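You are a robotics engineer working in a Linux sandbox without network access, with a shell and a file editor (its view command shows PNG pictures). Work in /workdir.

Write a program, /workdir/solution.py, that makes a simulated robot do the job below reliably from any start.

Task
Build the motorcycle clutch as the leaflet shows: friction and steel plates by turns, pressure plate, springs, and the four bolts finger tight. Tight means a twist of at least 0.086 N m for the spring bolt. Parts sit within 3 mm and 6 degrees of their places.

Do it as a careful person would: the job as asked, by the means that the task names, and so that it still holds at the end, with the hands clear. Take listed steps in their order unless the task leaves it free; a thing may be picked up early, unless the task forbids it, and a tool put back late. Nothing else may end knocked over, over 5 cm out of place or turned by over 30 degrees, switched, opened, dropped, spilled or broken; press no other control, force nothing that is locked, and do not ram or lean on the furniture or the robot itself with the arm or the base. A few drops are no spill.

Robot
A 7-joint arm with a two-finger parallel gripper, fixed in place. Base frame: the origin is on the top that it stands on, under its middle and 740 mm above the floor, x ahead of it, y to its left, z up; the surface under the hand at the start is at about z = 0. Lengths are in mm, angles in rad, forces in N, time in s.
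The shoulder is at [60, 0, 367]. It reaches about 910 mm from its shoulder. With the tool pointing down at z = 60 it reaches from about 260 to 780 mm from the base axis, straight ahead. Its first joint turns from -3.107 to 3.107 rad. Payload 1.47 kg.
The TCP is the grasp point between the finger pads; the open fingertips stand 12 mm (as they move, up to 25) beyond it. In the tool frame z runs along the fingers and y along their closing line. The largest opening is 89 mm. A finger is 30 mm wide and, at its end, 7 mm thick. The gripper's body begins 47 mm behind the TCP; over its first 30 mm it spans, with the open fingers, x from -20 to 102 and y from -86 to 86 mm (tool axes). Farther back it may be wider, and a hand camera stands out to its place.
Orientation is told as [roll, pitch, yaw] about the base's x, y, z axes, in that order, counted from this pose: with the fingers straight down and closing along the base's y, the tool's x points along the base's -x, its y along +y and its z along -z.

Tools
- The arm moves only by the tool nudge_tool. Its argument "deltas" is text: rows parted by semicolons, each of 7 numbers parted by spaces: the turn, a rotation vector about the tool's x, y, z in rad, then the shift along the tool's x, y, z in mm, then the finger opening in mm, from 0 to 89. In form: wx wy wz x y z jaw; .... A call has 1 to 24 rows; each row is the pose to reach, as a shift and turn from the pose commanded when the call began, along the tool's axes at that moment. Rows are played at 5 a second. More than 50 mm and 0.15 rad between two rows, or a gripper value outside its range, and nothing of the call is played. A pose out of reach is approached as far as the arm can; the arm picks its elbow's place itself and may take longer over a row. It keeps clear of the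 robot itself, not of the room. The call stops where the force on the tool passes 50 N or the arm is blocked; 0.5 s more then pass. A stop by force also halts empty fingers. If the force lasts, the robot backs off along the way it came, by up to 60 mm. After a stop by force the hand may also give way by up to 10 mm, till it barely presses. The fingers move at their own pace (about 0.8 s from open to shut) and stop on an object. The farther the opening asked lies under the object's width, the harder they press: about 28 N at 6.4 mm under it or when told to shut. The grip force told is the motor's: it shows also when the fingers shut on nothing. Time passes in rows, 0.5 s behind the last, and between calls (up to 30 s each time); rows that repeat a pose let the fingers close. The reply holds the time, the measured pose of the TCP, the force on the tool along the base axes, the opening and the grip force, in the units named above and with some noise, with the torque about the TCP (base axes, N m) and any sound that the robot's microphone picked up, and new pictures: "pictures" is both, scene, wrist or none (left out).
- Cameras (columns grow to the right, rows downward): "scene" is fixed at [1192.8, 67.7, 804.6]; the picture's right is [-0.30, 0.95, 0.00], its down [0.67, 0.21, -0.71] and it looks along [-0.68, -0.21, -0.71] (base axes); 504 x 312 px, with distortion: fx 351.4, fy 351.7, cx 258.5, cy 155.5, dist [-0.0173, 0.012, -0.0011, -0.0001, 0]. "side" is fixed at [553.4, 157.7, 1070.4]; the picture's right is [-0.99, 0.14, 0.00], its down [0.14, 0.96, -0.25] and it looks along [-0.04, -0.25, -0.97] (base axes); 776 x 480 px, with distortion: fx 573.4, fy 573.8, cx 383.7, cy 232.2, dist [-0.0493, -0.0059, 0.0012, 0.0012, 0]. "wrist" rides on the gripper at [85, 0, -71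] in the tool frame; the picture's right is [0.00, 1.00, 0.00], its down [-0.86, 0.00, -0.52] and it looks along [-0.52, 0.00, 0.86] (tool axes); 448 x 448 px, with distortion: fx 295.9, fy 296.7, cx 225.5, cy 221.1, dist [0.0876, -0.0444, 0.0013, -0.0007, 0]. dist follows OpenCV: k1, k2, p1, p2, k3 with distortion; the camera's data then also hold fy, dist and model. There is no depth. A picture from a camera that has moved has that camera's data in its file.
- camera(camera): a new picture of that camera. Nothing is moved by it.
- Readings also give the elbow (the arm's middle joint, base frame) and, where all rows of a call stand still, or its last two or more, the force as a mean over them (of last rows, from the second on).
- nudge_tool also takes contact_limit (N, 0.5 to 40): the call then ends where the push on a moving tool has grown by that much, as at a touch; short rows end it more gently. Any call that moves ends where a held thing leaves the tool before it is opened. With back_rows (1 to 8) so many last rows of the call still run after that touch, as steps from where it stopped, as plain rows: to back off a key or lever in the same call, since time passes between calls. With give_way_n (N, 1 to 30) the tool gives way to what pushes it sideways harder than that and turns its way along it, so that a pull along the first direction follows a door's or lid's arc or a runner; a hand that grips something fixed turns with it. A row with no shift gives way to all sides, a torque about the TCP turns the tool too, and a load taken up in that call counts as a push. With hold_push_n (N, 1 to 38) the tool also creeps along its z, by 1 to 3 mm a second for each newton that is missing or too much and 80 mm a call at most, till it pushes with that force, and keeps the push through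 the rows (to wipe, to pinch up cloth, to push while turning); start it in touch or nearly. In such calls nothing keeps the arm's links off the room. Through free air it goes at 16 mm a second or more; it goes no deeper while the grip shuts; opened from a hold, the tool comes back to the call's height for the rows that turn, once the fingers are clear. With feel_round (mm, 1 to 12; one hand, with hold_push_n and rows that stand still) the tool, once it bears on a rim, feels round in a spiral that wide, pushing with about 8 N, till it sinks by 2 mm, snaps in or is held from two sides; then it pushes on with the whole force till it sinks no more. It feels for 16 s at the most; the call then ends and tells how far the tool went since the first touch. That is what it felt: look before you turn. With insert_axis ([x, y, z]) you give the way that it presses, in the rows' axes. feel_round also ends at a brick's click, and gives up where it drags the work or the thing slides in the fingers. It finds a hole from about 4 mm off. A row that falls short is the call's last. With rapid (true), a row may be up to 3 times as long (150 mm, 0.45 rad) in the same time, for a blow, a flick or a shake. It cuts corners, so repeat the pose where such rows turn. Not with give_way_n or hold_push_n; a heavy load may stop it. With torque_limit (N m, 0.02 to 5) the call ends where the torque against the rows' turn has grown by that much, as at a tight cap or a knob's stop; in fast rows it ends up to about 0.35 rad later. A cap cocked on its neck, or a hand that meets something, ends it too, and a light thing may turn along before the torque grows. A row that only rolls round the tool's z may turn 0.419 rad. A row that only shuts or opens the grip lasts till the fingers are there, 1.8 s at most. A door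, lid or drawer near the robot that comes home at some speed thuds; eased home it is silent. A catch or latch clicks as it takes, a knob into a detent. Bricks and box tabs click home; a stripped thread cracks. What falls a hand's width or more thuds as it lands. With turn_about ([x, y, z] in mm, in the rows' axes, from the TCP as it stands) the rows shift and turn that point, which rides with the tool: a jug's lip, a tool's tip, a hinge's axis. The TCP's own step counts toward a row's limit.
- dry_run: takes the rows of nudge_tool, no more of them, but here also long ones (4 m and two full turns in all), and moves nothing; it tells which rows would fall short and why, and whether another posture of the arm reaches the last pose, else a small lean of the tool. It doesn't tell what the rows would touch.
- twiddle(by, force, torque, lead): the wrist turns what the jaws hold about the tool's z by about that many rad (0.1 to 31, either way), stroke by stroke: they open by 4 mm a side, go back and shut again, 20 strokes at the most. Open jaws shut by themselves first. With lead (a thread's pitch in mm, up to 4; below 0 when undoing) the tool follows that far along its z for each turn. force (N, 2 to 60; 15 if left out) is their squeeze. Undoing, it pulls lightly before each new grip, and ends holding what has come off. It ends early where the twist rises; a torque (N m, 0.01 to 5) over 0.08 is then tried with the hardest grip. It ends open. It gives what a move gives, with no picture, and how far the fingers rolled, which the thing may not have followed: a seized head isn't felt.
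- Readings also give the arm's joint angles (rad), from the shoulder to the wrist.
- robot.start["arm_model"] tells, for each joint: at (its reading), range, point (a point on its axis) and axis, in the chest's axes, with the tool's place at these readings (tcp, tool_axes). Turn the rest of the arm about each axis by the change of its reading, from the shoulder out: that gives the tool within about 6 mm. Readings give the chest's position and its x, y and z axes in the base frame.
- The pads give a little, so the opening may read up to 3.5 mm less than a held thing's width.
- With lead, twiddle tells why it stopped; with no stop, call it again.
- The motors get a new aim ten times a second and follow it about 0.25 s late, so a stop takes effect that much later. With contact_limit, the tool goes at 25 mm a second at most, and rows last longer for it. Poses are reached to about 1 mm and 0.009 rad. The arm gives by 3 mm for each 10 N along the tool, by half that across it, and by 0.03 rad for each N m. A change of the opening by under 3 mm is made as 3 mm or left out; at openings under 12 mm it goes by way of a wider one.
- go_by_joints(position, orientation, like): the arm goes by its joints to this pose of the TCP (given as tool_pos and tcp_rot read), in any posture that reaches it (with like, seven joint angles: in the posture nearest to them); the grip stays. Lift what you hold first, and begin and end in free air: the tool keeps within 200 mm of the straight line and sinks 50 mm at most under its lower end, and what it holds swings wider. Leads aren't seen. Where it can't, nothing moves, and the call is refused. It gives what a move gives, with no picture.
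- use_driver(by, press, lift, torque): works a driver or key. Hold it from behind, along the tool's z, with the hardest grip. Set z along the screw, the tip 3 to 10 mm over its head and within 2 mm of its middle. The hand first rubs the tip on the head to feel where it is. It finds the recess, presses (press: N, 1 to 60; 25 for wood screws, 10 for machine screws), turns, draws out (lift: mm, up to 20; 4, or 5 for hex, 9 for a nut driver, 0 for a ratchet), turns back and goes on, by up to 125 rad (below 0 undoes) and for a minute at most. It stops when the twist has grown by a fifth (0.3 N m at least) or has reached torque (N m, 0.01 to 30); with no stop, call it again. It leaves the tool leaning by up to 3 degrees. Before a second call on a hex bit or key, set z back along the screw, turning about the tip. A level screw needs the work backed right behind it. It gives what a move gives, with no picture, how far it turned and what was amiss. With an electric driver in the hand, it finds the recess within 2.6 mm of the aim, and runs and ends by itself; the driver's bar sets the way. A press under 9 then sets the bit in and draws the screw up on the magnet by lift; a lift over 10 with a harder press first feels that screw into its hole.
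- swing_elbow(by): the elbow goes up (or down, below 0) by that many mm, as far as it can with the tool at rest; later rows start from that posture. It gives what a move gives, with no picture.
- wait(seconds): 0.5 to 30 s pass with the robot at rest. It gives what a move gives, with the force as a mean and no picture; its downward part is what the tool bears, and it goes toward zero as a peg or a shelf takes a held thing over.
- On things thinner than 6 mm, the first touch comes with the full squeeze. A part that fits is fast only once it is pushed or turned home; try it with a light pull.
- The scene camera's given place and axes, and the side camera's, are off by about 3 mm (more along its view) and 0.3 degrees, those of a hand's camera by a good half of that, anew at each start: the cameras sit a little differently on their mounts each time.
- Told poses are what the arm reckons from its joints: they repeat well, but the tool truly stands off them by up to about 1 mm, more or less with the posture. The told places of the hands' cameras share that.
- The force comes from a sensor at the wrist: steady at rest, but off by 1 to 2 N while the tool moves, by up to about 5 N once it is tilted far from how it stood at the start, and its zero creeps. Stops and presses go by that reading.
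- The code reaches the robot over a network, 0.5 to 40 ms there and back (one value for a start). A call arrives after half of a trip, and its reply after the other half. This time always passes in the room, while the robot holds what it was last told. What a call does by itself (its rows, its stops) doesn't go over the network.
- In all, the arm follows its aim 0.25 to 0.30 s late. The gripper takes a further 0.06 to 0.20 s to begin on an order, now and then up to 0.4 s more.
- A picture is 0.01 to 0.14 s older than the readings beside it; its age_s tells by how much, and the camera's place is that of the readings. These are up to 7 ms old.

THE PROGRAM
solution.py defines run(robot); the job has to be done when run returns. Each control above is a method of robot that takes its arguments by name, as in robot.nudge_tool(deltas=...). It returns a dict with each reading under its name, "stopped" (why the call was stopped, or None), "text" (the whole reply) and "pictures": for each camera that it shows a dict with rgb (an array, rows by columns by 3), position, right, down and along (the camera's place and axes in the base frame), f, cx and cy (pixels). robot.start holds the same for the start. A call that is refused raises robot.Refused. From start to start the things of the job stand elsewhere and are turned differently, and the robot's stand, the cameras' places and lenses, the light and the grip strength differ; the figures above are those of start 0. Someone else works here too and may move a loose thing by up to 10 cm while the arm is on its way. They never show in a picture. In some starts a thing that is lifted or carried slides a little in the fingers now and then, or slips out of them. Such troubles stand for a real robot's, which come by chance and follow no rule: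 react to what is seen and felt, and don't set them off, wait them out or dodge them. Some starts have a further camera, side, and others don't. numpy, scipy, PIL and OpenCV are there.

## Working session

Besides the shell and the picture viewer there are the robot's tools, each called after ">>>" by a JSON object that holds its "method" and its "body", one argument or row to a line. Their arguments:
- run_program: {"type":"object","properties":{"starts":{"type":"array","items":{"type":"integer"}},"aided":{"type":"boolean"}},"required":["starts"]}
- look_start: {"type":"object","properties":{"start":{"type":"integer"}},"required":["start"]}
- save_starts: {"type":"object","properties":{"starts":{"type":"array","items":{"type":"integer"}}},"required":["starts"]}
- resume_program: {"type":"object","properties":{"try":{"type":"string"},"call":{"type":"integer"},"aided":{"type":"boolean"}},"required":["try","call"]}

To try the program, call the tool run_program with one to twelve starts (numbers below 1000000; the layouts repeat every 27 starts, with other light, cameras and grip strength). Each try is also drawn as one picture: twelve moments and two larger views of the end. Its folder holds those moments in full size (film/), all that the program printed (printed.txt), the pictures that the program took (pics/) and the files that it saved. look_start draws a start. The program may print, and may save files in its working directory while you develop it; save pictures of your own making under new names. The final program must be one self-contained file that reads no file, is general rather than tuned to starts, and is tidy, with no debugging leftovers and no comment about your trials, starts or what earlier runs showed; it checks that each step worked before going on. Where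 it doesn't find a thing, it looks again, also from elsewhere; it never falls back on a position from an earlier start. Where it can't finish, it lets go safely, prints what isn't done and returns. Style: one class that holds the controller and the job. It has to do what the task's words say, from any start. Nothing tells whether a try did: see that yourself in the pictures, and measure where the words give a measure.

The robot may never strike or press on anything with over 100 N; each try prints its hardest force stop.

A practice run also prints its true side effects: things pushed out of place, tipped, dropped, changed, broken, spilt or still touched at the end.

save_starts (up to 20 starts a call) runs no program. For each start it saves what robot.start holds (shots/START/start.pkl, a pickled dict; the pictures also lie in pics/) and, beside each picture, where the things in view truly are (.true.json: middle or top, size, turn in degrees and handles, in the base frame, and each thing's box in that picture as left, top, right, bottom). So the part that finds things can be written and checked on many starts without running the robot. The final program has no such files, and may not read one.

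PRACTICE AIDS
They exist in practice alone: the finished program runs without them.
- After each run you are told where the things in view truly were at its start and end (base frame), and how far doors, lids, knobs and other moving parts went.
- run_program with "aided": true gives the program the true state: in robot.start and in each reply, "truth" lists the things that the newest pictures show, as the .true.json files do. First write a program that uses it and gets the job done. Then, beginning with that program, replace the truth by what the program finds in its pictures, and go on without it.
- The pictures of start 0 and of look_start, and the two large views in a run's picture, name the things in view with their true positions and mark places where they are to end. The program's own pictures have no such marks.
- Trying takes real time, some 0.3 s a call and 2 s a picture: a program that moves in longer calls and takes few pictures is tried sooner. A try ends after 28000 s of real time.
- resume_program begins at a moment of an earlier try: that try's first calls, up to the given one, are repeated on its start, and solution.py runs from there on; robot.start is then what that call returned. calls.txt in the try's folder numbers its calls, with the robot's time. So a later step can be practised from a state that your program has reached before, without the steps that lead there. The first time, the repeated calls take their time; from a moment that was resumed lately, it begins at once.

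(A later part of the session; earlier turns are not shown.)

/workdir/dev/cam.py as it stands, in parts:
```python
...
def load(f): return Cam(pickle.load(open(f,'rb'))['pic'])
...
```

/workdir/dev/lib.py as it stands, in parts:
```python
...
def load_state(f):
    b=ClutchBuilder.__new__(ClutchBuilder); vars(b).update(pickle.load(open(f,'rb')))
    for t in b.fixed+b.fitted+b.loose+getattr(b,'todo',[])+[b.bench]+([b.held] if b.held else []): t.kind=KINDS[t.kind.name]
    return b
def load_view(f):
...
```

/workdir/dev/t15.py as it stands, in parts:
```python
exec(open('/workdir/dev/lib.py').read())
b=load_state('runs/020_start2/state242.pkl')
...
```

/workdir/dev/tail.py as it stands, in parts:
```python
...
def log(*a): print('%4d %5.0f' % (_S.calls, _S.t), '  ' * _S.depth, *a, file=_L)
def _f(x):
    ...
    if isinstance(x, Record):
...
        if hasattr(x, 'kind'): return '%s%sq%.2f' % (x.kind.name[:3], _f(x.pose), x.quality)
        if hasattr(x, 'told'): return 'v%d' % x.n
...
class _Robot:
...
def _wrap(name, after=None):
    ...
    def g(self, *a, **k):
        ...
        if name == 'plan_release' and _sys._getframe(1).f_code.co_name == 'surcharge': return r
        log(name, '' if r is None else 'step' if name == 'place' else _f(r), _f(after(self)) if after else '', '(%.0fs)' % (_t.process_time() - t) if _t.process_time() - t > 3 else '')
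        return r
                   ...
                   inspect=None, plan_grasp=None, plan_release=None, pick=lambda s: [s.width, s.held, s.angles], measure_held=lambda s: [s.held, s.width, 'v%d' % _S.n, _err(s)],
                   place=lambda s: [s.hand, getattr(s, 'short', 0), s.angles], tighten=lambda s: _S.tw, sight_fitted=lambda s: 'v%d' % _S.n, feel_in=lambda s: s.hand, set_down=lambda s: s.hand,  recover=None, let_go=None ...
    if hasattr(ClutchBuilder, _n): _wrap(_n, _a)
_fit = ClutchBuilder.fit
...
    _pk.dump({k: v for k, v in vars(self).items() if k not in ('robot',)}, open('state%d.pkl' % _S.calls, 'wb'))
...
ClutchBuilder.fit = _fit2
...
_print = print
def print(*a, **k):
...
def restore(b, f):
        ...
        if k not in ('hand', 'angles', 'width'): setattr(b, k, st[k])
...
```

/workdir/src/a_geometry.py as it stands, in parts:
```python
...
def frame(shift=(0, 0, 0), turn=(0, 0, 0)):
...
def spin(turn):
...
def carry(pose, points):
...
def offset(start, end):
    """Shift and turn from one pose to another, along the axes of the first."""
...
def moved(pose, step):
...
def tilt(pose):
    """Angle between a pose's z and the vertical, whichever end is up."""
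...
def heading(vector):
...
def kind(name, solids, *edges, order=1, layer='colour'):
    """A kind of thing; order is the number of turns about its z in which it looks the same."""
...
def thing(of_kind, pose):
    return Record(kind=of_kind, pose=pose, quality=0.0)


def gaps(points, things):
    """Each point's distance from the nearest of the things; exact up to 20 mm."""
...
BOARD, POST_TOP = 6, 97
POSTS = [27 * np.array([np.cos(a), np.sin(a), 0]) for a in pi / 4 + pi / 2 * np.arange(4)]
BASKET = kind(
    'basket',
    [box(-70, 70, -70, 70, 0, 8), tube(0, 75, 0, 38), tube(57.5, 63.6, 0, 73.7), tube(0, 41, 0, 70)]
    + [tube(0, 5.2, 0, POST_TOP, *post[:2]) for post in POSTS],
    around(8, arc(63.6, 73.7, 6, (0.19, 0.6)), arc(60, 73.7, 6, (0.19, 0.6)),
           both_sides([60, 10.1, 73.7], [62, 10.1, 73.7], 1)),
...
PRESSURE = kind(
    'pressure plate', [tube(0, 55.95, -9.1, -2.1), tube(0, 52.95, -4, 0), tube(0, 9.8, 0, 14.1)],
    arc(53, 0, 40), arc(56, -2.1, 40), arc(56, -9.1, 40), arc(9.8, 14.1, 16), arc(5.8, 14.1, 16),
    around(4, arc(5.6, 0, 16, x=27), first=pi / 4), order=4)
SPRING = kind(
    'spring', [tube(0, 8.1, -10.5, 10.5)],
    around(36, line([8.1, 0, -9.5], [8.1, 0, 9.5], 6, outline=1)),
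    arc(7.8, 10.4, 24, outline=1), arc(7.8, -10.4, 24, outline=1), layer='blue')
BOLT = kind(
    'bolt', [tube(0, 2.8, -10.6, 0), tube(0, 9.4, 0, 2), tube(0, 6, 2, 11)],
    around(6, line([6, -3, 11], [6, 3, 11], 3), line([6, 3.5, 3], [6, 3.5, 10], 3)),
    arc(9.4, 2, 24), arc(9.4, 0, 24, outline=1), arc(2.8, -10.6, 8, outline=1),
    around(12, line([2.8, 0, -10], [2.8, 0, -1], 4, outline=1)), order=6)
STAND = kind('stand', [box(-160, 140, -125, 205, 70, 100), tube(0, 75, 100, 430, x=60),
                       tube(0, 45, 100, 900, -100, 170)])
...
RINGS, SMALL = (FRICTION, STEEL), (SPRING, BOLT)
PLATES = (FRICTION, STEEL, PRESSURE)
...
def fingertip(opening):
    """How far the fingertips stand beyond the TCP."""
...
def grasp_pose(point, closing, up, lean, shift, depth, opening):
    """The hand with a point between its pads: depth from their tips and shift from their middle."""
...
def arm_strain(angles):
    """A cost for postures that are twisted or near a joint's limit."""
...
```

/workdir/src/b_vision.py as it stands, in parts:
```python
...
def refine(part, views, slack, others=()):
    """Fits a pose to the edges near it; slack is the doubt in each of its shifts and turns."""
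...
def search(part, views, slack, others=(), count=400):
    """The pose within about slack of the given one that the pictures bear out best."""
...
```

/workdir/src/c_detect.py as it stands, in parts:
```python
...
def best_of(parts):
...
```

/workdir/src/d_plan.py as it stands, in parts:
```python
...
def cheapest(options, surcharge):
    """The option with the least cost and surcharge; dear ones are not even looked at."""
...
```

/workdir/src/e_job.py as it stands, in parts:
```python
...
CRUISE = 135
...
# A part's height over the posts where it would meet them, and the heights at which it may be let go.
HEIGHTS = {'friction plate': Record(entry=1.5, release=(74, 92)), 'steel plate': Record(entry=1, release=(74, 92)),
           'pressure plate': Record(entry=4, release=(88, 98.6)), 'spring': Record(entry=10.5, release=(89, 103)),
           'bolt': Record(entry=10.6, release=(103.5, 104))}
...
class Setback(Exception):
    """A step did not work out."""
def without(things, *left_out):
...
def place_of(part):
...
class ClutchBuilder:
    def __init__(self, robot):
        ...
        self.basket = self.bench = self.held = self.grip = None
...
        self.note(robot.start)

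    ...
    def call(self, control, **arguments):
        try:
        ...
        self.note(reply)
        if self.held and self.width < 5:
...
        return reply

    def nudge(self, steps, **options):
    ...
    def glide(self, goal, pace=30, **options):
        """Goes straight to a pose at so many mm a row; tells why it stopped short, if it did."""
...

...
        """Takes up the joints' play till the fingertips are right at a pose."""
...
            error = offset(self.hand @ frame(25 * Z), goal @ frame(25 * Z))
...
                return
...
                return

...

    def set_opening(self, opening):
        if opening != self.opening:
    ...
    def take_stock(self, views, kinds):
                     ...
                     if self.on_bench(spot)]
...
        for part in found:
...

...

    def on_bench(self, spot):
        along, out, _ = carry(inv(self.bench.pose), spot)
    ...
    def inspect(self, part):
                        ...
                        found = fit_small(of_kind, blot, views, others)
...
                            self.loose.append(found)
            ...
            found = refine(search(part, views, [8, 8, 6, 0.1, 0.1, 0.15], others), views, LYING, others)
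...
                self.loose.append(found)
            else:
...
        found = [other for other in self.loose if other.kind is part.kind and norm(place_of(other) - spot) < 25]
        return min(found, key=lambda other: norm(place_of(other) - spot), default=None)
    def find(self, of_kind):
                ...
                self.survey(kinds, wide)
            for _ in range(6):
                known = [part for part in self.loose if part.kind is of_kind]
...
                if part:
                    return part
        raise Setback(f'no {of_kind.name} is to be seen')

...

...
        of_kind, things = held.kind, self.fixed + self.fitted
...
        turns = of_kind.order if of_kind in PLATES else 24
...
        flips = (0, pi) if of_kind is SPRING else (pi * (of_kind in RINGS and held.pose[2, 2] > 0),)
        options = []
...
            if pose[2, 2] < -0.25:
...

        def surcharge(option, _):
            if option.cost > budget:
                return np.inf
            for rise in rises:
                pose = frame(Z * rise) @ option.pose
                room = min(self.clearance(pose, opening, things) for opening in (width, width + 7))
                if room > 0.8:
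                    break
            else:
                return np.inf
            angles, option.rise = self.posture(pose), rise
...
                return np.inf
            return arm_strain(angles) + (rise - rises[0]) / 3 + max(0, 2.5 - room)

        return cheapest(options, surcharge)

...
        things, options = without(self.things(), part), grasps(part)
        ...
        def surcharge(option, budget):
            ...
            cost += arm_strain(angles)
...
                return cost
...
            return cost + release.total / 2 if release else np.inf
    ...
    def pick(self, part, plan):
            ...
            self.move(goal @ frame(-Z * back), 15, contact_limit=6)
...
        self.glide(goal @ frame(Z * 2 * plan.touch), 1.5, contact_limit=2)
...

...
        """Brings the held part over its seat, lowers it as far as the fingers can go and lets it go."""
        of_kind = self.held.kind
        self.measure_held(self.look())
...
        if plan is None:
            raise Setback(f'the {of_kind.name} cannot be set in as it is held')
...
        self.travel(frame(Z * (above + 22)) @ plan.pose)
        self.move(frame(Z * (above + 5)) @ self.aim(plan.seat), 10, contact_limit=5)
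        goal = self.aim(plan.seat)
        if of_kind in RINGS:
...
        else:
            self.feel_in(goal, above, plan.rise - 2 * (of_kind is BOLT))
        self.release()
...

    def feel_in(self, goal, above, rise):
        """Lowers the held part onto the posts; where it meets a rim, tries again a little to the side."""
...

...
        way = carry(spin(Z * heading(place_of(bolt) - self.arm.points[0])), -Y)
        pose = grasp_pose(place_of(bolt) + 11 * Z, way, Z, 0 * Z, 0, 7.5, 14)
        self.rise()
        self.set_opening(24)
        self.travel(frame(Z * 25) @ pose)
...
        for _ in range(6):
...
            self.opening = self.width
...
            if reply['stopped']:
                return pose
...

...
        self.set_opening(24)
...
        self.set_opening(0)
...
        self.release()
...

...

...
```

```bash
cd /workdir; rm dev/hook.py; python3 - <<'E'
import re
p='src/e_job.py'; s=open(p).read()
def rep(a,b,cnt=1):
    global s
    assert s.count(a)>=1,a
    s=s.replace(a,b) if cnt==0 else s.replace(a,b,cnt)
def between(a,b,new):
    global s
    i=s.index(a); j=s.index(b,i) if b else len(s)
    s=s[:i]+new+s[j:]
between('STEPS = (','# A part\'s height','''CROSSWISE = [POSTS[k] for k in (0, 2, 1, 3)]
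STEPS = [Record(kind=of_kind, seat=frame(spot)) for of_kind, spot in
         [(RINGS[k % 2], Z * (51 + 2.3 * k)) for k in range(7)] + [(PRESSURE, Z * 75.5)]
         + [(SPRING, post + 86.5 * Z) for post in CROSSWISE] + [(BOLT, post + POST_TOP * Z) for post in CROSSWISE]]
THREAD, TIGHT = 6, 0.086
''')
rep("        self.opening, self.failed = 89, []\n","        self.opening, self.failed, self.todo = 89, [], list(STEPS)\n")
between('        if self.held and self.width < 5:','        return reply','''        if self.held and self.width < 5:
            part, self.held = thing(self.held.kind, self.hand @ self.held.pose), None
            part.pose[2, 3], part.quality = 12, 1
            self.loose.append(part)
            raise Setback(f'the {part.kind.name} slipped out of the fingers')
''')
between('    def settle(','    def set_opening','''    def settle(self, goal, **options):
        """Takes up the joints' play till the fingertips are right at a pose."""
        for share in (1, 0.6, 0.5, 0.5, 0.5, 0.5):
            error = offset(self.hand @ frame(25 * Z), goal @ frame(25 * Z))
            if norm(error[:2]) < 0.45 and abs(error[2]) < 0.8 and norm(error[3:]) < 0.015:
                return
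            if self.glide(moved(self.hand, share * offset(self.hand, goal)), **options):
                return

''')
rep("found = [part for part in found if part.quality > 0.17]","found = [part for part in found if part.quality > 0.17 and self.is_free(part)]")
rep('''    def on_bench(self, spot):''','''    def is_free(self, part):
        """Whether a small part can be where it seems: not sunk into the basket or the bench."""
        return gaps(place_of(part)[None], [self.bench, *self.screens()])[0] > 3.5

    def on_bench(self, spot):''')
rep("if found.quality > 0.22 and gaps(found.pose[None, :3, 3], self.loose)[0] > 0:","if found.quality > 0.22 and self.is_free(found) and gaps(found.pose[None, :3, 3], self.loose)[0] > 0:")
rep('''            if found.quality > 0.3:
                self.loose.append(found)
''','''            if found.quality > 0.35:
                self.loose.append(found)
            else:
                self.take_stock(views + [self.look_at(spot, 330, 0.3, views)], PLATES)
''')
between("            known = [part for part in self.loose if part.kind is of_kind]","        raise Setback(f'no {of_kind",'''            for _ in range(6):
                known = [part for part in self.loose if part.kind is of_kind]
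                part = known and self.inspect(max(known, key=lambda part: part.quality + tilt(part.pose) / 4))
                if part:
                    return part
''')
between('    def plan_release(','    def plan_grasp','''    def plan_release(self, held, width, budget=np.inf):
        """The step that a held part is to serve, and where the hand lets it go: as low as there is room."""
        of_kind, things = held.kind, self.fixed + self.fitted
        steps = [step for step in self.todo if step.kind is of_kind] if of_kind in SMALL else self.todo[:1]
        turns = of_kind.order if of_kind in PLATES else 24
        rises = np.arange(*HEIGHTS[of_kind.name].release, 1.5) - steps[0].seat[2, 3]
        flips = (0, pi) if of_kind is SPRING else (pi * (of_kind in RINGS and held.pose[2, 2] > 0),)
        options = []
        for (rank, step), k, flip in product(enumerate(steps), range(turns), flips):
            seat = step.seat @ spin(Z * 2 * pi * k / turns) @ spin(X * flip)
            pose = self.basket.pose @ seat @ inv(held.pose)
            if pose[2, 2] < -0.25:
                options.append(Record(cost=1.5 * self.awkwardness(pose) + rank, step=step, seat=seat, pose=pose))

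        def surcharge(option, _):
            if option.cost > budget:
                return np.inf
            for rise in rises:
                pose = frame(Z * rise) @ option.pose
                room = min(self.clearance(pose, opening, things) for opening in (width, width + 7))
                if room > 0.8:
                    break
            else:
                return np.inf
            angles, option.rise = self.posture(pose), rise
            over = frame(Z * (125 - option.seat[2, 3])) @ option.pose
            if angles is None or self.way_up(over, width, things) is None:
                return np.inf
            return arm_strain(angles) + (rise - rises[0]) / 3 + max(0, 2.5 - room)

        return cheapest(options, surcharge)

''')
rep('''    def plan_grasp(self, part, seat=None):
        """The best way to take a part; given a seat, one that also lets it be set there."""''','''    def plan_grasp(self, part, for_seat):
        """The best way to take a part, either so that it can be seated or only to move it."""''')
rep('''            if seat is None:
                return cost
            release = self.plan_release(held, option.width, seat, 2 * (budget - cost))''','''            if not for_seat:
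                return cost
            release = self.plan_release(held, option.width, 2 * (budget - cost))''')
rep("self.settle(goal @ frame(-Z * 8), 0.5)","self.settle(goal @ frame(-Z * 8))")
between('    def place(','    def feel_in','''    def place(self):
        """Brings the held part over its seat, lowers it as far as the fingers can go and lets it go."""
        of_kind = self.held.kind
        self.measure_held(self.look())
        plan = self.plan_release(self.held, self.width)
        if plan is None:
            raise Setback(f'the {of_kind.name} cannot be set in as it is held')
        above = POST_TOP + HEIGHTS[of_kind.name].entry - plan.seat[2, 3]
        self.travel(frame(Z * (above + 22)) @ plan.pose)
        self.move(frame(Z * (above + 5)) @ self.aim(plan.seat), 10, contact_limit=5)
        goal = self.aim(plan.seat)
        if of_kind in RINGS:
            self.move(frame(Z * (plan.rise + 5)) @ goal, 5, contact_limit=4)
            if not self.glide(frame(Z * plan.rise) @ goal, 2, contact_limit=3):
                self.settle(frame(Z * plan.rise) @ goal, contact_limit=3)
        else:
            self.feel_in(goal, above, plan.rise - 2 * (of_kind is BOLT))
        self.release()
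        return plan.step

''')
between('    def tighten(',None,'''    def run_down(self, bolt):
        """Turns a bolt that stands in a post down to its seat; gives the hand's pose on its head."""
        way = carry(spin(Z * heading(place_of(bolt) - self.arm.points[0])), -Y)
        pose = grasp_pose(place_of(bolt) + 11 * Z, way, Z, 0 * Z, 0, 7.5, 14)
        self.rise()
        self.set_opening(24)
        self.travel(frame(Z * 25) @ pose)
        pose = self.sight_basket(self.look(), bolt) @ inv(self.basket.pose) @ pose
        lowest = self.basket.pose[2, 3] + POST_TOP + 3.5 + fingertip(14)
        for _ in range(6):
            self.glide(pose @ spin(Z * offset(pose, self.hand)[5]), 3, contact_limit=3)
            reply = self.call('twiddle', by=13, force=15, torque=0.12, lead=1.0)
            self.opening = self.width
            pose[2, 3] = max(lowest, pose[2, 3] - reply['fingers rolled'] / (2 * pi))
            if self.width < 5:
                raise Setback('the fingers lost the bolt')
            if reply['stopped']:
                return pose
        raise Setback('the bolt does not take its thread')

    def tighten(self, bolt):
        """Runs a bolt down, then turns it on in small steps till the wrist feels a firm twist."""
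        pose = self.run_down(bolt)
        self.set_opening(24)
        self.roll(-2 - self.angles[6])
        self.settle(pose @ spin(Z * offset(pose, self.hand)[5]), contact_limit=3)
        rest = self.nudge([np.zeros(6)] * 2)['torque'][2]
        self.set_opening(0)
        twists = [0, 0]
        while len(twists) < 26 and twists[-1] + twists[-2] < 3.3 * TIGHT:
            twists.append(self.roll(0.18)['torque'][2] - rest)
        self.release()
        if sorted(twists)[-3] < 1.2 * TIGHT:
            raise Setback('the bolt does not get tight')

    # ------------------------------------------------------------ the job

    def sight_fitted(self, step):
        """Where a part that was let go over its seat has come to rest; None if it is not there."""
        seat, others, views = self.basket.pose @ step.seat, self.screens(), []
        slack = np.array([1.5, 1.5, 4, 0.06, 0.06, pi / step.kind.order * (step.kind is not SPRING)])
        for _ in range(3):
            view = self.look_at(seat[:3, 3], 170 if step.kind in SMALL else 210, 0.5, views)
            view.pose = self.basket.pose @ inv(self.sight_basket(view)) @ view.pose
            views.append(view)
            guesses = [search(thing(step.kind, frame(Z * rise) @ seat), views, slack, others, 200)
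                       for rise in range(0, 29, 7)]
            part = refine(best_of(guesses), views, slack / 2, others)
            if part.quality > 0.25 and (len(views) > 1 or self.is_seated(part, step, THREAD * (step.kind is BOLT))):
                return part
        return None

    def is_seated(self, part, step, play=0):
        x, y, z = (part.pose - self.basket.pose @ step.seat)[:3, 3]
        return np.hypot(x, y) < 2.5 and -2 < z < 2 + play and tilt(part.pose) < (0.2 if part.kind in SMALL else 0.06)

    def fit(self):
        """Takes the next part to its seat and makes sure that it is there."""
        part = self.find(self.todo[0].kind)
        plan = self.plan_grasp(part, True)
        if plan is None:
            plan = self.plan_grasp(part, False)
            if plan is None:
                raise Setback(f'there is no way to take the {part.kind.name}')
            self.pick(part, plan)
            self.set_down()
            return
        self.pick(part, plan)
        step = self.place()
        part = self.sight_fitted(step)
        if step.kind is BOLT and part and self.is_seated(part, step, THREAD):
            self.tighten(thing(BOLT, frame(Z * (part.pose[2, 3] - POST_TOP - self.basket.pose[2, 3])) @ self.basket.pose @ step.seat))
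            part = self.sight_fitted(step)
        if not (part and self.is_seated(part, step)):
            raise Setback(f'the {step.kind.name} is not in its seat')
        self.fitted.append(thing(step.kind, self.basket.pose @ step.seat))
        self.todo, self.failed = without(self.todo, step), []

    def let_go(self):
        if self.held:
            self.set_down()
        elif self.width < 80:
            self.release()

    def build(self):
        self.calibrate_camera(self.locate_basket())
        self.survey(PLATES)
        self.survey(SMALL)
        self.assemble()

    def assemble(self):
        tries = 0
        while self.todo and tries < 6:
            left = len(self.todo)
            try:
                if tries:
                    self.let_go()
                self.fit()
            except Setback as setback:
                print(f'Setback: {setback}.')
                if 'not in its seat' in str(setback):
                    return
            tries = tries + 1 if len(self.todo) == left else 0
        self.rise()


def run(robot):
    ClutchBuilder(robot).build()
''')
rep('''    def set_opening(self, opening):''','''    def roll(self, angle):
        """Turns the hand about its own axis."""
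        rows = int(abs(angle) / 0.4) + 1
        return self.nudge([np.r_[0, 0, 0, 0, 0, angle * (k + 1) / rows] for k in range(rows)])

    def set_opening(self, opening):''')
open(p,'w').write(s)

p='src/a_geometry.py'; s=open(p).read()
rep("quality=0.0, tries=0)","quality=0.0)")
open(p,'w').write(s)

p='dev/tail.py'; s=open(p).read()
between('_fit = ClutchBuilder.fit','_print = print','''_fit = ClutchBuilder.fit
def _fit2(self):
    log('=====', self.todo[0].kind.name, len(self.fitted))
    _pk.dump({k: v for k, v in vars(self).items() if k not in ('robot',)}, open('state%d.pkl' % _S.calls, 'wb'))
    return _fit(self)
ClutchBuilder.fit = _fit2
_roll = ClutchBuilder.roll
def _roll2(self, a):
    r = _roll(self, a); _S.tw = getattr(_S, 'tw', []) + [r['torque'][2]] if abs(a - .18) < .01 else []; return r
ClutchBuilder.roll = _roll2
''')
rep("tighten=None, check=lambda s: 'v%d' % _S.n, is_seated=lambda s: 'v%d' % _S.n,","tighten=lambda s: _S.tw, sight_fitted=lambda s: 'v%d' % _S.n,")
rep("    for t in b.fixed + b.fitted + b.loose + [b.bench]: t.kind = K[t.kind.name]","    for t in b.fixed + b.fitted + b.loose + b.todo + [b.bench] + ([b.held] if b.held else []): t.kind = K[t.kind.name]")
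rep("log(name, _f(r) if r is not None else '',","log(name, '' if r is None else 'step' if name == 'place' else _f(r),")
rep("        if hasattr(x, 'kind'): return","        if hasattr(x, 'kind') and hasattr(x, 'seat'): return 'step'\n        if hasattr(x, 'kind'): return")
open(p,'w').write(s)
p='dev/lib.py'; s=open(p).read()
rep("b.fixed+b.fitted+b.loose+[b.bench]","b.fixed+b.fitted+b.loose+getattr(b,'todo',[])+[b.bench]")
open(p,'w').write(s)
E
cat > dev/hook_resume.py <<'E'
import glob
cfg=open('/workdir/dev/resume.txt').read().split()
restore(b,glob.glob('/workdir/runs/%s*/state%s.pkl'%tuple(cfg[:2]))[0])
b.assemble()
E
dev/mk
cat > dev/t16.py <<'E'
exec(open('/workdir/dev/lib.py').read())
# offline test of sight_fitted's fit on the old check views
for run in ('019_start2','019_start7','020_start2'):
  for f in sorted(glob.glob(f'runs/{run}/v*.pkl')):
    d=pickle.load(open(f,'rb'))
    if d['by']!='look_at' or d['held']: continue
    v=load_view(f); fit=[t for t in v.things if t.pose[2,3]>45 and t.kind not in(STAND,)]
    bk=[t for t in v.things if t.kind is BASKET]
    if not fit or not bk: continue
    bk=bk[0]; g=v.pose[:3,3]+v.pose[:3,2]*220
    if norm(g-bk.pose[:3,3]-70*Z)>8: continue
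    last=fit[-1]; others=[bk]+fit[:-1]
    v.pose=bk.pose@inv(refine(bk,[v],[1.5,1.5,1,.001,.001,.005],fit[:-1]).pose)@v.pose
    slack=np.array([1.5,1.5,4,.06,.06,pi/last.kind.order*(last.kind is not SPRING)]); t=time.process_time()
    gs=[search(thing(last.kind,frame(Z*r)@last.pose),[v],slack,others,200) for r in range(0,29,7)]
    p=refine(best_of(gs),[v],slack/2,others)
    print(run,f[-8:-4],last.kind.name[:4],np.array([g.quality for g in gs]),(p.pose-last.pose)[:3,3],'t%.1f q%.2f'%(np.degrees(tilt(p.pose)),p.quality),'%.1fs'%(time.process_time()-t))
E
python3 dev/t16.py
```

```text
019_start2 v020 fric [0.62 0.55 0.46 0.18 0.16] [0.2  0.29 0.44] t0.7 q0.62 0.1s
019_start2 v027 stee [0.49 0.48 0.39 0.33 0.32] [0.33 0.08 0.72] t0.8 q0.49 0.1s
019_start2 v034 fric [0.65 0.58 0.43 0.19 0.13] [0.14 0.03 1.02] t0.6 q0.65 0.1s
019_start2 v041 stee [0.52 0.5  0.38 0.31 0.33] [1.   0.25 1.67] t0.4 q0.52 0.1s
019_start2 v048 fric [0.68 0.64 0.39 0.19 0.14] [0.31 0.03 1.35] t0.2 q0.67 0.1s
019_start2 v055 stee [0.57 0.52 0.36 0.3  0.29] [ 0.38 -0.59  1.64] t1.0 q0.57 0.1s
019_start2 v062 fric [0.69 0.67 0.37 0.14 0.14] [0.45 0.38 0.64] t0.9 q0.69 0.1s
019_start2 v069 pres [0.16 0.2  0.29 0.52 0.6 ] [-1.7   0.43 28.18] t1.0 q0.62 0.1s
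019_start7 v020 fric [0.61 0.53 0.44 0.16 0.15] [0.71 0.28 0.73] t0.4 q0.61 0.1s
019_start7 v027 stee [0.5  0.47 0.36 0.32 0.31] [ 0.12 -0.13  1.17] t0.4 q0.49 0.1s
019_start7 v034 fric [0.63 0.6  0.41 0.18 0.13] [-0.17  0.38  1.4 ] t0.4 q0.63 0.1s
019_start7 v041 stee [0.53 0.47 0.4  0.3  0.31] [ 1.16 -0.21  1.79] t0.6 q0.52 0.1s
019_start7 v048 fric [0.67 0.62 0.37 0.15 0.13] [ 0.3  -0.08  1.21] t0.3 q0.66 0.1s
019_start7 v055 stee [0.54 0.48 0.33 0.28 0.28] [0.25 0.14 1.68] t0.6 q0.54 0.1s
019_start7 v062 fric [0.68 0.66 0.37 0.13 0.13] [0.47 0.2  1.13] t0.4 q0.68 0.1s
020_start2 v007 pres [0.6  0.58 0.49 0.4  0.34] [ 0.28 -0.38  1.25] t0.3 q0.60 0.1s
020_start2 v015 spri [0.51 0.52 0.46 0.28 0.18] [ 2.26 -0.41  5.65] t3.6 q0.49 0.1s
020_start2 v023 spri [0.39 0.4  0.4  0.38 0.31] [0.19 0.03 6.49] t1.8 q0.37 0.1s
020_start2 v031 spri [0.48 0.48 0.48 0.44 0.29] [1.62 0.39 9.28] t1.7 q0.49 0.1s
020_start2 v039 spri [0.49 0.51 0.45 0.29 0.19] [ 1.89 -0.96  4.96] t2.5 q0.50 0.1s
020_start2 v048 bolt [0.4  0.4  0.37 0.29 0.13] [ 0.04  0.61 -0.57] t1.7 q0.41 0.1s
020_start2 v059 bolt [0.4  0.4  0.36 0.1  0.07] [0.1  0.09 1.25] t3.0 q0.40 0.1s
```

```bash
cd /workdir; python3 - <<'E'
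p='src/e_job.py'; s=open(p).read()
def rep(a,b,cnt=1):
    global s
    assert s.count(a)>=1,a
    s=s.replace(a,b,cnt)
def between(a,b,new):
    global s
    i=s.index(a); j=s.index(b,i) if b else len(s)
    s=s[:i]+new+s[j:]
between("# A part's height",'HOPS','''# A part's height over the posts where it would meet them, the heights at which it may be let go,
# and how far over its seat it may seem to be when it is in it.
HEIGHTS = {'friction plate': Record(entry=1.5, release=(74, 92), doubt=3.5),
           'steel plate': Record(entry=1, release=(74, 92), doubt=3.5),
           'pressure plate': Record(entry=4, release=(88, 98.6), doubt=3),
           'spring': Record(entry=10.5, release=(89, 103), doubt=6),
           'bolt': Record(entry=10.6, release=(103.5, 104), doubt=2.5)}
''')
rep("-2 < z < 2 + play","-3 < z < HEIGHTS[part.kind.name].doubt + play")
rep("        slack = np.array([1.5, 1.5, 4, 0.06, 0.06,","        play = 0.6 if step.kind in SMALL else 1.5\n        slack = np.array([play, play, 4, 0.06, 0.06,")
open(p,'w').write(s)
E
dev/mk
```

```text
(no output)
```

>>> {"method": "run_program", "body": {
  "starts": [27,28],
  "aided": true
}}

```text
start 27: the program ran to its end; ended at 1215 s after 805 calls; force stops 0; side effects: cl bolt3 is still touched; picture: runs/027_start27/film.png
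truly, at the start (base frame, mm): friction plate middle [709.0, -204.0, 18.0], turned 135.0 degrees; steel plate middle [432.0, 67.0, 17.0], turned 133.0 degrees; friction plate middle [595.0, -317.0, 18.0], turned 135.0 degrees; steel plate middle [324.0, -55.0, 17.0], turned 134.0 degrees; friction plate middle [818.0, -313.0, 18.0], turned 135.0 degrees; steel plate middle [338.0, 164.0, 17.0], turned 139.0 degrees; friction plate middle [705.0, -426.0, 18.0], turned 135.0 degrees; pressure plate middle [231.0, 50.0, 18.0], turned 141.0 degrees; clutch spring middle [618.0, -111.0, 17.0], turned -125.0 degrees; clutch spring middle [573.0, -119.0, 11.0], turned 70.0 degrees; clutch spring middle [517.0, -75.0, 8.0], turned 135.0 degrees; clutch spring middle [575.0, -45.0, 17.0], turned -104.0 degrees; spring bolt middle [668.0, -89.0, 14.0], turned 135.0 degrees; spring bolt middle [632.0, -54.0, 14.0], turned 135.0 degrees; spring bolt middle [649.0, -7.0, 11.0], turned 27.0 degrees; spring bolt middle [578.0, 43.0, 11.0], turned -160.0 degrees
truly, at the end (base frame, mm): friction plate middle [478.0, -172.0, 55.0], turned 45.0 degrees; steel plate middle [479.0, -172.0, 53.0], turned 45.0 degrees; friction plate middle [479.0, -173.0, 60.0], turned 45.0 degrees; steel plate middle [479.0, -171.0, 63.0], turned 45.0 degrees; friction plate middle [479.0, -172.0, 51.0], turned 45.0 degrees; steel plate middle [478.0, -171.0, 58.0], turned 44.0 degrees; friction plate middle [479.0, -172.0, 65.0], turned 45.0 degrees; pressure plate middle [479.0, -172.0, 78.0], turned 45.0 degrees; clutch spring middle [479.0, -200.0, 86.0], turned -101.0 degrees; clutch spring middle [506.0, -172.0, 87.0], turned 70.0 degrees; clutch spring middle [479.0, -145.0, 86.0],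 turned 165.0 degrees; clutch spring middle [452.0, -172.0, 86.0], turned -131.0 degrees; spring bolt middle [452.0, -172.0, 97.0], turned -129.0 degrees; spring bolt middle [389.0, 0.0, 17.0], turned 137.0 degrees; spring bolt middle [651.0, -259.0, 17.0], turned -3.0 degrees; spring bolt middle [452.0, -172.0, 145.0], turned 120.0 degrees
Setback: go_by_joints was refused: it found no way there; nothing moved.
Setback: the spring slipped out of the fingers.
Setback: the bolt does not get tight.
Setback: a move fell short: stopped in row 2: the force on the tool changed by as much as was asked; the commanded pose now lies on the row's line, as far along as the tool got.
Setback: a move fell short: stopped in row 2: the force on the tool changed by as much as was asked; the commanded pose now lies on the row's line, as far along as the tool got.
Setback: a move fell short: stopped in row 2: the force on the tool changed by as much as was asked; the commanded pose now lies on the row's line, as far along as the tool got.
Setback: a move fell short: stopped in row 2: the force on the tool changed by as much as was asked; the commanded pose now lies on the row's line, as far along as the tool got.
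Setback: a move fell short: stopped in row 2: the force on the tool changed by as much as was asked; the commanded pose now lies on the row's line, as far along as the tool got.
fitted 12 real 844

start 28: the program ran to its end; ended at 1 s after 2 calls; force stops 0; side effects: none; picture: runs/027_start28/film.png
truly, at the start (base frame, mm): friction plate middle [246.0, -256.0, 18.0], turned -45.0 degrees; steel plate middle [508.0, -517.0, 17.0], turned -45.0 degrees; friction plate middle [359.0, -143.0, 18.0], turned -45.0 degrees; steel plate middle [610.0, -423.0, 17.0], turned -45.0 degrees; friction plate middle [137.0, -146.0, 18.0], turned -45.0 degrees; steel plate middle [611.0, -623.0, 17.0], turned -47.0 degrees; friction plate middle [250.0, -33.0, 18.0], turned -45.0 degrees; pressure plate middle [707.0, -524.0, 18.0], turned -38.0 degrees; clutch spring middle [370.0, -304.0, 11.0], turned 145.0 degrees; clutch spring middle [332.0, -347.0, 17.0], turned -61.0 degrees; clutch spring middle [469.0, -408.0, 11.0], turned -74.0 degrees; clutch spring middle [401.0, -445.0, 17.0], turned 82.0 degrees; spring bolt middle [287.0, -370.0, 14.0], turned -45.0 degrees; spring bolt middle [285.0, -426.0, 9.0], turned -133.0 degrees; spring bolt middle [328.0, -474.0, 11.0], turned -97.0 degrees; spring bolt middle [390.0, -515.0, 11.0], turned 161.0 degrees
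truly, at the end (base frame, mm): friction plate middle [246.0, -256.0, 18.0], turned -45.0 degrees; steel plate middle [508.0, -517.0, 17.0], turned -45.0 degrees; friction plate middle [359.0, -143.0, 18.0], turned -45.0 degrees; steel plate middle [610.0, -423.0, 17.0], turned -45.0 degrees; friction plate middle [137.0, -146.0, 18.0], turned -45.0 degrees; steel plate middle [611.0, -623.0, 17.0], turned -47.0 degrees; friction plate middle [250.0, -33.0, 18.0], turned -45.0 degrees; pressure plate middle [707.0, -524.0, 18.0], turned -38.0 degrees; clutch spring middle [370.0, -304.0, 11.0], turned 145.0 degrees; clutch spring middle [332.0, -347.0, 17.0], turned -61.0 degrees; clutch spring middle [469.0, -408.0, 11.0], turned -74.0 degrees; clutch spring middle [401.0, -445.0, 17.0], turned 82.0 degrees; spring bolt middle [287.0, -370.0, 14.0], turned -45.0 degrees; spring bolt middle [285.0, -426.0, 9.0], turned -133.0 degrees; spring bolt middle [328.0, -474.0, 11.0], turned -97.0 degrees; spring bolt middle [390.0, -515.0, 11.0], turned 161.0 degrees
CRASH l
    raise Setback(f'{control} was refused: {refusal}') from None
<run_path>.Setback: go_by_joints was refused: it found no way there; nothing moved

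fitted 0 real 1
```

```bash
cd /workdir; dev/lg 027_start27 200 | grep -v 'measure_held\|plan_release\|  place ' | cut -c1-210 | head -150; cat runs/027_start28/c.txt | cut -c1-300; dev/lg 027_start28 300 | head
```

```text
   6    10  locate_basket v3 [bas<480.0 -169.7 0.0|y-225 t0.0>q0.58 ben<480.0 -169.7 0.0|y-45 t0.0>q0.00] 
  10    18    * nudge_tool stopped in row 10: the force on the tool changed by as much  [453.0, -169.5, 121.9] F [0.0, 0.0, 0.4] w 0.0 
  26    41  calibrate_camera  [bas<478.9 -173.4 0.7|y-225 t0.0>q0.58 [ 2.4 -0.4  0.3 -3.2  3.   0.2]] 
  30    53  survey  [ste<433.0 65.9 19.6|y-2 t1.0>q0.56 ste<338.9 163.3 18.7|y4 t0.7>q0.56 ste<325.1 -55.3 19.3|y-2 t0.4>q0.47 pre<233.0 49.5 16.8|y-39 t0.5>q0.65 fri<594.9 -319.9 18.5|y-0 t0.7>q0.47 
  34    63  survey  [ste<433.0 65.9 19.6|y-2 t1.0>q0.56 ste<338.9 163.3 18.7|y4 t0.7>q0.56 ste<325.1 -55.3 19.3|y-2 t0.4>q0.47 pre<233.0 49.5 16.8|y-39 t0.5>q0.65 fri<594.9 -319.9 18.5|y-0 t0.7>q0.47 
  34    63  ===== friction plate 0
  36    69  inspect fri<817.7 -315.1 18.4|y0 t0.8>q0.65  
  36    69  plan_grasp {cost=8.65 least=3.12 depth=5.62 width=21 opening=27 pose=<777.2 -274.7 36.5|y-135 t15.1> touch=True total=14.60}  
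  46    84  pick  [21.20 fri<-0.6 50.6 30.7|y-134 t14.8>q0.00 [-0.3  1.4 -0.   0.6 -0.1  0.9 -1.1]] 
  64   105  sight_fitted fri<479.9 -174.1 52.4|y-225 t0.1>q0.59 v20 
  64   105  ===== steel plate 1
  66   108  inspect ste<432.8 65.7 19.2|y-2 t0.2>q0.63  
  66   108  plan_grasp {cost=0.46 least=0.50 depth=4.00 width=17 opening=23 pose=<400.3 100.6 40.1|y-137 t0.2> touch=False total=3.97}  
  77   125  pick  [17.20 ste<-0.1 47.7 21.5|y-135 t0.2>q0.00 [ 0.3  0.3  0.   2.6 -0.   0.2 -0.5]] 
  99   148  sight_fitted ste<479.5 -174.2 54.7|y-225 t0.2>q0.42 v27 
  99   148  ===== friction plate 2
 101   150  inspect fri<708.9 -206.0 19.1|y0 t0.6>q0.62  
 101   150  plan_grasp {cost=1.06 least=0.50 depth=4.00 width=21 opening=27 pose=<672.1 -169.0 40.3|y-135 t0.6> touch=False total=3.03}  
 117   170  pick  [21.20 fri<0.2 52.2 21.4|y-135 t0.5>q0.00 [-0.3  0.9  0.   1.4 -0.   0.8 -1. ]] 
 137   192  sight_fitted fri<479.0 -172.9 56.9|y-225 t0.1>q0.59 v34 
 137   192  ===== steel plate 3
 139   195  inspect ste<338.5 164.2 18.8|y4 t0.5>q0.64  
 139   195  plan_grasp {cost=0.18 least=0.50 depth=4.00 width=17 opening=23 pose=<302.4 195.3 40.0|y-131 t0.5> touch=False total=3.69}  
 152   215  pick  [17.20 ste<-0.2 47.7 21.2|y-135 t0.4>q0.00 [ 0.7  0.3  0.   2.8  0.   0.1 -0.2]] 
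 168   234  sight_fitted ste<478.9 -172.8 59.6|y-226 t0.5>q0.43 v41 
 168   234  ===== friction plate 4
 170   237  inspect fri<595.2 -319.2 19.3|y0 t0.3>q0.62  
 170   237  plan_grasp {cost=1.34 least=0.50 depth=4.00 width=21 opening=27 pose=<632.3 -356.0 40.2|y-135 t0.3> touch=False total=3.15}  
 180   252  pick  [21.20 fri<-0.3 -52.2 21.5|y-135 t0.5>q0.00 [-0.6  1.1  0.   1.2 -0.   0.9 -1.3]] 
 199   274  sight_fitted fri<478.9 -173.9 61.8|y-225 t0.4>q0.65 v48 
 199   274  ===== steel plate 5
 201   277  inspect ste<324.5 -55.7 18.7|y-1 t0.4>q0.64  
 201   277  plan_grasp {cost=1.06 least=0.50 depth=4.00 width=17 opening=23 pose=<357.4 -90.3 39.8|y-136 t0.4> touch=False total=4.43}  
 212   296  pick  [17.20 ste<1.2 -47.7 21.2|y-135 t0.4>q0.00 [-0.3  0.3 -0.   2.8  0.1  0.1 -1.1]] 
 229   315  sight_fitted ste<479.7 -172.7 64.7|y-226 t0.2>q0.51 v55 
 229   315  ===== friction plate 6
 231   318  inspect fri<704.5 -428.6 19.2|y0 t0.6>q0.63  
 231   318  plan_grasp {cost=2.86 least=1.02 depth=4.53 width=21 opening=27 pose=<667.0 -391.0 40.0|y-135 t2.6> touch=False total=6.37}  
 241   334  pick  [21.20 fri<0.5 52.1 23.3|y-135 t2.3>q0.00 [-0.6  1.3  0.   0.7 -0.1  1.  -1.3]] 
 257   354  sight_fitted fri<479.5 -172.9 66.4|y-225 t0.4>q0.66 v62 
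 257   354  ===== pressure plate 7
 259   359  inspect pre<231.3 51.1 16.0|y-39 t0.2>q0.69  
 259   359  plan_grasp {cost=5.08 least=-1 depth=0.00 width=22 opening=28 pose=<235.2 55.8 46.5|y-129 t25.9> touch=False total=5.77}  
 270   377  pick  [20.80 pre<8.5 0.0 30.5|y-90 t26.0>q0.00 [ 0.5  0.2 -0.1  2.9 -0.3  0.6 -0.1]] 
 279   390    feel_in  <482.5 -177.4 119.6|y-225 t25.8> 
 286   398  sight_fitted pre<479.2 -173.5 77.4|y-225 t0.1>q0.63 v69 
 286   398  ===== spring 8
 294   408  inspect spr<518.3 -76.3 9.3|y45 t87.2>q0.63  
 294   408  plan_grasp {cost=2.39 least=1.50 depth=3.50 width=17 opening=23 pose=<524.0 -70.7 29.9|y-135 t34.4> touch=True total=6.40}  
 306   426    * nudge_tool stopped in row 7: the force on the tool changed by as much a [523.2, -71.2, 30.3] F [-0.4, -0.3, 0.9] w 22.5 
 308   429  pick  [17.20 spr<5.8 0.0 21.0|y-179 t57.8>q0.00 [ 0.1  0.8 -0.1  1.8 -0.4  1.1 -0.5]] 
 311   433    REFUSED go_by_joints it found no way there; nothing moved
 311   433  PRINT Setback: go_by_joints was refused: it found no way there; nothing moved.
 315   440      * nudge_tool stopped in row 6: the force on the tool changed by as much a [401.0, 1.4, 35.9] F [-0.3, -0.4, 0.6] w 17.2 
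 318   444    set_down  <406.1 3.1 65.4|y-165 t34.4> 
 318   444  let_go   
 318   444  ===== spring 8
 328   458  inspect spr<575.3 -46.8 18.4|y-91 t0.4>q0.67  
 328   458  plan_grasp {cost=0.34 least=5 depth=10.00 width=17 opening=23 pose=<575.3 -47.0 44.4|y-166 t0.4> touch=False total=0.97}  
 340   475  pick  [17.20 spr<-0.3 -0.0 26.3|y-75 t0.3>q0.00 [-0.1  0.6 -0.   2.   0.   0.5 -0.4]] 
 351   488    feel_in  <452.5 -172.8 116.3|y-195 t0.8> 
 358   496  sight_fitted spr<452.0 -172.8 88.4|y-225 t0.8>q0.51 v82 
 358   496  ===== spring 9
 366   508  inspect spr<573.0 -120.6 12.2|y-90 t0.9>q0.66  
 366   508  plan_grasp {cost=0.04 least=5 depth=10.00 width=17 opening=23 pose=<572.6 -120.4 38.3|y-195 t0.9> touch=False total=1.10}  
 384   532  pick  [17.20 spr<-0.7 0.0 26.2|y-105 t0.2>q0.00 [-0.2  0.7 -0.   2.   0.   0.5  0. ]] 
 393   542      * nudge_tool stopped in row 11: the force on the tool changed by as much  [507.1, -173.6, 124.0] F [-0.6, -0.5, 0.6] w 17.2 
 393   542    feel_in  <507.1 -173.6 124.0|y-195 t0.6> 
 400   550  sight_fitted spr<506.8 -173.4 89.1|y-225 t1.2>q0.51 v90 
 400   550  ===== spring 10
 407   561  inspect spr<618.3 -112.5 18.0|y90 t0.5>q0.67  
 407   561  plan_grasp {cost=0.33 least=5 depth=10.00 width=17 opening=23 pose=<618.6 -112.5 44.1|y-210 t0.5> touch=False total=0.93}  
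 419   579  pick  [17.20 spr<0.1 -0.0 25.8|y60 t0.5>q0.00 [-0.2  0.7 -0.   1.8  0.   0.6  0.3]] 
 421   581    * nudge_tool stopped in row 4: the held thing left the tool; the commande [618.5, -112.4, 150.6] F [-0.3, -0.6, 0.2] w 0.0 
 421   581  PRINT Setback: the spring slipped out of the fingers.
 424   585  let_go   
 424   585  ===== spring 10
 433   596  inspect spr<621.0 -113.0 18.4|y-269 t0.7>q0.67  
 433   596  plan_grasp {cost=0.83 least=5 depth=10.00 width=17 opening=23 pose=<621.2 -113.2 44.5|y-239 t0.7> touch=False total=1.44}  
 449   618  pick  [16.80 spr<0.1 0.0 26.3|y30 t0.5>q0.00 [-0.2  0.8 -0.   1.8  0.   0.6  0.8]] 
 463   632    feel_in  <479.1 -200.2 117.0|y-209 t0.9> 
 470   640  sight_fitted spr<479.4 -200.8 88.0|y-225 t0.3>q0.50 v103 
 470   640  ===== spring 11
 478   651  inspect spr<394.2 -0.4 14.4|y16 t89.0>q0.56  
 478   651  plan_grasp {cost=3.19 least=1.50 depth=6.00 width=17 opening=23 pose=<394.9 -0.2 35.9|y-164 t25.8> touch=True total=6.32}  (9s)
 490   676    * nudge_tool stopped in row 7: the force on the tool changed by as much a [394.8, 0.1, 36.1] F [0.1, -0.4, 1.1] w 22.8 
 492   679  pick  [17.20 spr<-10.6 0.0 19.3|y-180 t63.2>q0.00 [ 0.4  0.3 -0.3  2.6  2.6  0.3 -2.7]] 
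 501   692      * nudge_tool stopped in row 3: the force on the tool changed by as much a [499.1, -133.7, 108.9] F [-0.3, -0.2, 1.1] w 17.2 
 504   694      * nudge_tool stopped in row 2: the force on the tool changed by as much a [498.6, -132.8, 109.1] F [-0.4, -0.3, 1.1] w 17.2 
 512   700      * nudge_tool stopped in row 2: the force on the tool changed by as much a [499.1, -134.5, 109.0] F [-0.4, -0.3, 1.0] w 17.2 
 518   705      * nudge_tool stopped in row 2: the force on the tool changed by as much a [499.9, -133.0, 109.0] F [-0.4, -0.4, 0.7] w 17.2 
 521   707      * nudge_tool stopped in row 2: the force on the tool changed by as much a [497.7, -133.9, 108.9] F [-0.6, -0.7, 0.9] w 17.2 
 526   711      * nudge_tool stopped in row 3: the force on the tool changed by as much a [500.2, -134.8, 109.1] F [-0.4, -0.2, 0.6] w 17.2 
 529   714      * nudge_tool stopped in row 2: the force on the tool changed by as much a [498.1, -131.8, 109.2] F [-0.5, 0.1, 1.4] w 17.2 
 532   716      * nudge_tool stopped in row 2: the force on the tool changed by as much a [498.5, -135.4, 108.8] F [-0.2, -0.1, 0.6] w 17.2 
 536   719      * nudge_tool stopped in row 2: the force on the tool changed by as much a [501.0, -133.3, 109.0] F [-0.6, -0.6, 0.9] w 17.2 
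 539   722      * nudge_tool stopped in row 3: the force on the tool changed by as much a [496.9, -132.7, 108.9] F [-0.5, 0.0, 1.5] w 17.2 
 542   724      * nudge_tool stopped in row 3: the force on the tool changed by as much a [499.7, -135.9, 108.9] F [-0.3, -0.2, 0.8] w 17.2 
 546   727      * nudge_tool stopped in row 3: the force on the tool changed by as much a [499.0, -131.6, 108.9] F [-0.5, 0.0, 1.2] w 17.2 
 549   730    feel_in  <496.4 -135.2 101.3|y-150 t63.3> 
 557   741  sight_fitted spr<479.2 -146.2 89.7|y-225 t0.2>q0.51 v111 
 557   741  ===== bolt 12
 564   752  inspect   
 572   763  inspect bol<668.1 -90.8 15.1|y-48 t0.2>q0.49  
 572   763  plan_grasp {cost=0.16 least=4 depth=7.00 width=14 opening=20 pose=<668.1 -90.8 44.2|y-198 t0.2> touch=False total=0.24}  
 585   783  pick  [12.00 bol<0.3 -0.0 29.2|y-150 t0.0>q0.00 [-0.1  0.9 -0.   1.6  0.   0.7  0.1]] 
 597   795      * nudge_tool stopped in row 4: the force on the tool changed by as much a [451.5, -173.4, 136.2] F [-0.2, -0.2, 0.4] w 12.0 
 601   799      * nudge_tool stopped in row 6: the force on the tool changed by as much a [451.4, -172.9, 133.3] F [0.2, -1.0, 0.9] w 12.0 
 601   799    feel_in  <451.4 -172.9 133.3|y-210 t0.2> 
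 607   807  sight_fitted bol<451.4 -173.1 102.8|y-239 t1.2>q0.41 v121 
 613   870    * twiddle  [452.8, -173.0, 130.1] F [-0.4, 0.0, 0.5] w 18.8 {'fingers rolled': 13.003, 'strokes': 7}
 615   919    * twiddle  [452.2, -172.8, 127.3] F [-0.2, 0.2, 0.4] w 18.8 {'fingers rolled': 13.003, 'strokes': 6}
 617   957    * twiddle it turns too hard, or the strokes slip, at about 0.09 N m [452.0, -173.4, 126.5] F [-0.2, -0.3, 0.2] w 19.2 {'fingers rolled': 8.203, 'strokes': 5}
 629   971  tighten RAISED Setback('the bolt does not get tight')
 629   971  PRINT Setback: the bolt does not get tight.
 632   975  let_go   
 632   975  ===== bolt 12
 640   987  inspect bol<632.7 -55.6 15.5|y77 t1.0>q0.52  
 640   987  plan_grasp {cost=0.13 least=4 depth=7.00 width=14 opening=20 pose=<633.2 -55.6 44.6|y-193 t1.0> touch=False total=0.21}  
 652  1006  pick  [12.00 bol<-0.6 -0.0 28.7|y-270 t0.4>q0.00 [-0.1  0.8  0.   1.8 -0.   0.6  0.1]] 
 658  1013    * nudge_tool stopped in row 2: the force on the tool changed by as much a [453.0, -173.5, 148.9] F [-0.4, -0.1, 1.1] w 12.0 
 658  1013  PRINT Setback: a move fell short: stopped in row 2: the force on the tool changed by as much as was asked; the commanded pose now lies on the row's line, as far along as the tool got.
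 662  1019      * nudge_tool stopped in row 5: the force on the tool changed by as much a [391.1, -0.6, 46.4] F [-0.1, -0.2, 0.5] w 12.0 
 665  1023    set_down  <390.3 0.4 78.2|y-193 t0.6> 
 665  1023  let_go   
 665  1023  ===== bolt 12
 674  1036  inspect bol<649.6 -8.4 12.1|y26 t0.4>q0.39  
 674  1036  plan_grasp {cost=0.05 least=4 depth=7.00 width=14 opening=20 pose=<649.5 -8.2 41.2|y-184 t0.4> touch=False total=0.13}  
 687  1056  pick  [12.00 bol<0.5 0.0 28.6|y-210 t0.4>q0.00 [ 0.   0.8 -0.   1.7  0.   0.6  0.1]] 
 693  1062    * nudge_tool stopped in row 2: the force on the tool changed by as much a [452.0, -173.0, 149.0] F [-0.3, -0.4, 0.8] w 12.0 
 693  1062  PRINT Setback: a move fell short: stopped in row 2: the force on the tool changed by as much as was asked; the commanded pose now lies on the row's line, as far along as the tool got.
 697  1068      * nudge_tool stopped in row 5: the force on the tool changed by as much a [651.2, -260.2, 46.8] F [0.0, -0.1, 0.6] w 12.0 
 700  1072    set_down  <651.2 -259.9 78.8|y-214 t0.4> 
 700  1072  let_go   
 700  1072  ===== bolt 12
 710  1088  inspect bol<578.5 41.6 11.6|y19 t0.7>q0.37  
 710  1088  plan_grasp {cost=0.27 least=4 depth=7.00 width=14 opening=20 pose=<578.7 41.9 40.7|y-191 t0.7> touch=False total=4.70}  
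 728  1112  pick  [12.00 bol<-0.3 -0.0 28.7|y-210 t0.5>q0.00 [ 0.1  0.6 -0.   2.   0.   0.5  0.3]] 
 734  1118    * nudge_tool stopped in row 2: the force on the tool changed by as much a [452.7, -172.3, 151.5] F [-0.1, -0.3, 1.0] w 12.0 
 734  1118  PRINT Setback: a move fell short: stopped in row 2: the force on the tool changed by as much as was asked; the commanded pose now lies on the row's line, as far along as the tool got.
 738  1124      * nudge_tool stopped in row 6: the force on the tool changed by as much a [284.6, 110.1, 48.8] F [-0.1, 0.1, 0.3] w 12.0 
 741  1128    set_down  <284.2 110.0 80.5|y-161 t1.1> 
 741  1128  let_go   
 741  1128  ===== bolt 12
 750  1140  inspect bol<282.4 109.2 17.4|y-9 t1.6>q0.50  
 750  1140  plan_grasp {cost=0.09 least=4 depth=7.00 width=14 opening=20 pose=<283.1 109.7 46.4|y-159 t1.6> touch=False total=1.59}  
 762  1158  pick  [12.50 bol<-0.5 0.0 29.2|y-150 t0.4>q0.00 [ 0.4  0.1  0.   3.  -0.1  0.1  0.1]] 
 768  1166    * nudge_tool stopped in row 2: the force on the tool changed by as much a [452.7, -173.9, 149.0] F [-0.5, -0.3, 0.5] w 12.0 
 768  1166  PRINT Setback: a move fell short: stopped in row 2: the force on the tool changed by as much as was asked; the commanded pose now lies on the row's line, as far along as the tool got.
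 772  1172      * nudge_tool stopped in row 6: the force on the tool changed by as much a [283.8, 110.8, 46.4] F [-0.3, 0.0, 0.2] w 12.0 
1 glide move nudge_tool  0.0000 0.0000 -0.0000 0.000 -0.000 -100.700 89.0 {} -> [447.6, -119.1, 399.9] [-0.002, 0.0, 0.002] F [-0.4, 0.1, 0.1] w 88.9 None
   2     1    REFUSED go_by_joints it found no way there; nothing moved
   2     1  locate_basket RAISED Setback('go_by_joints was refused: it found no way there; nothing moved')
Traceback (most recent call last):
```

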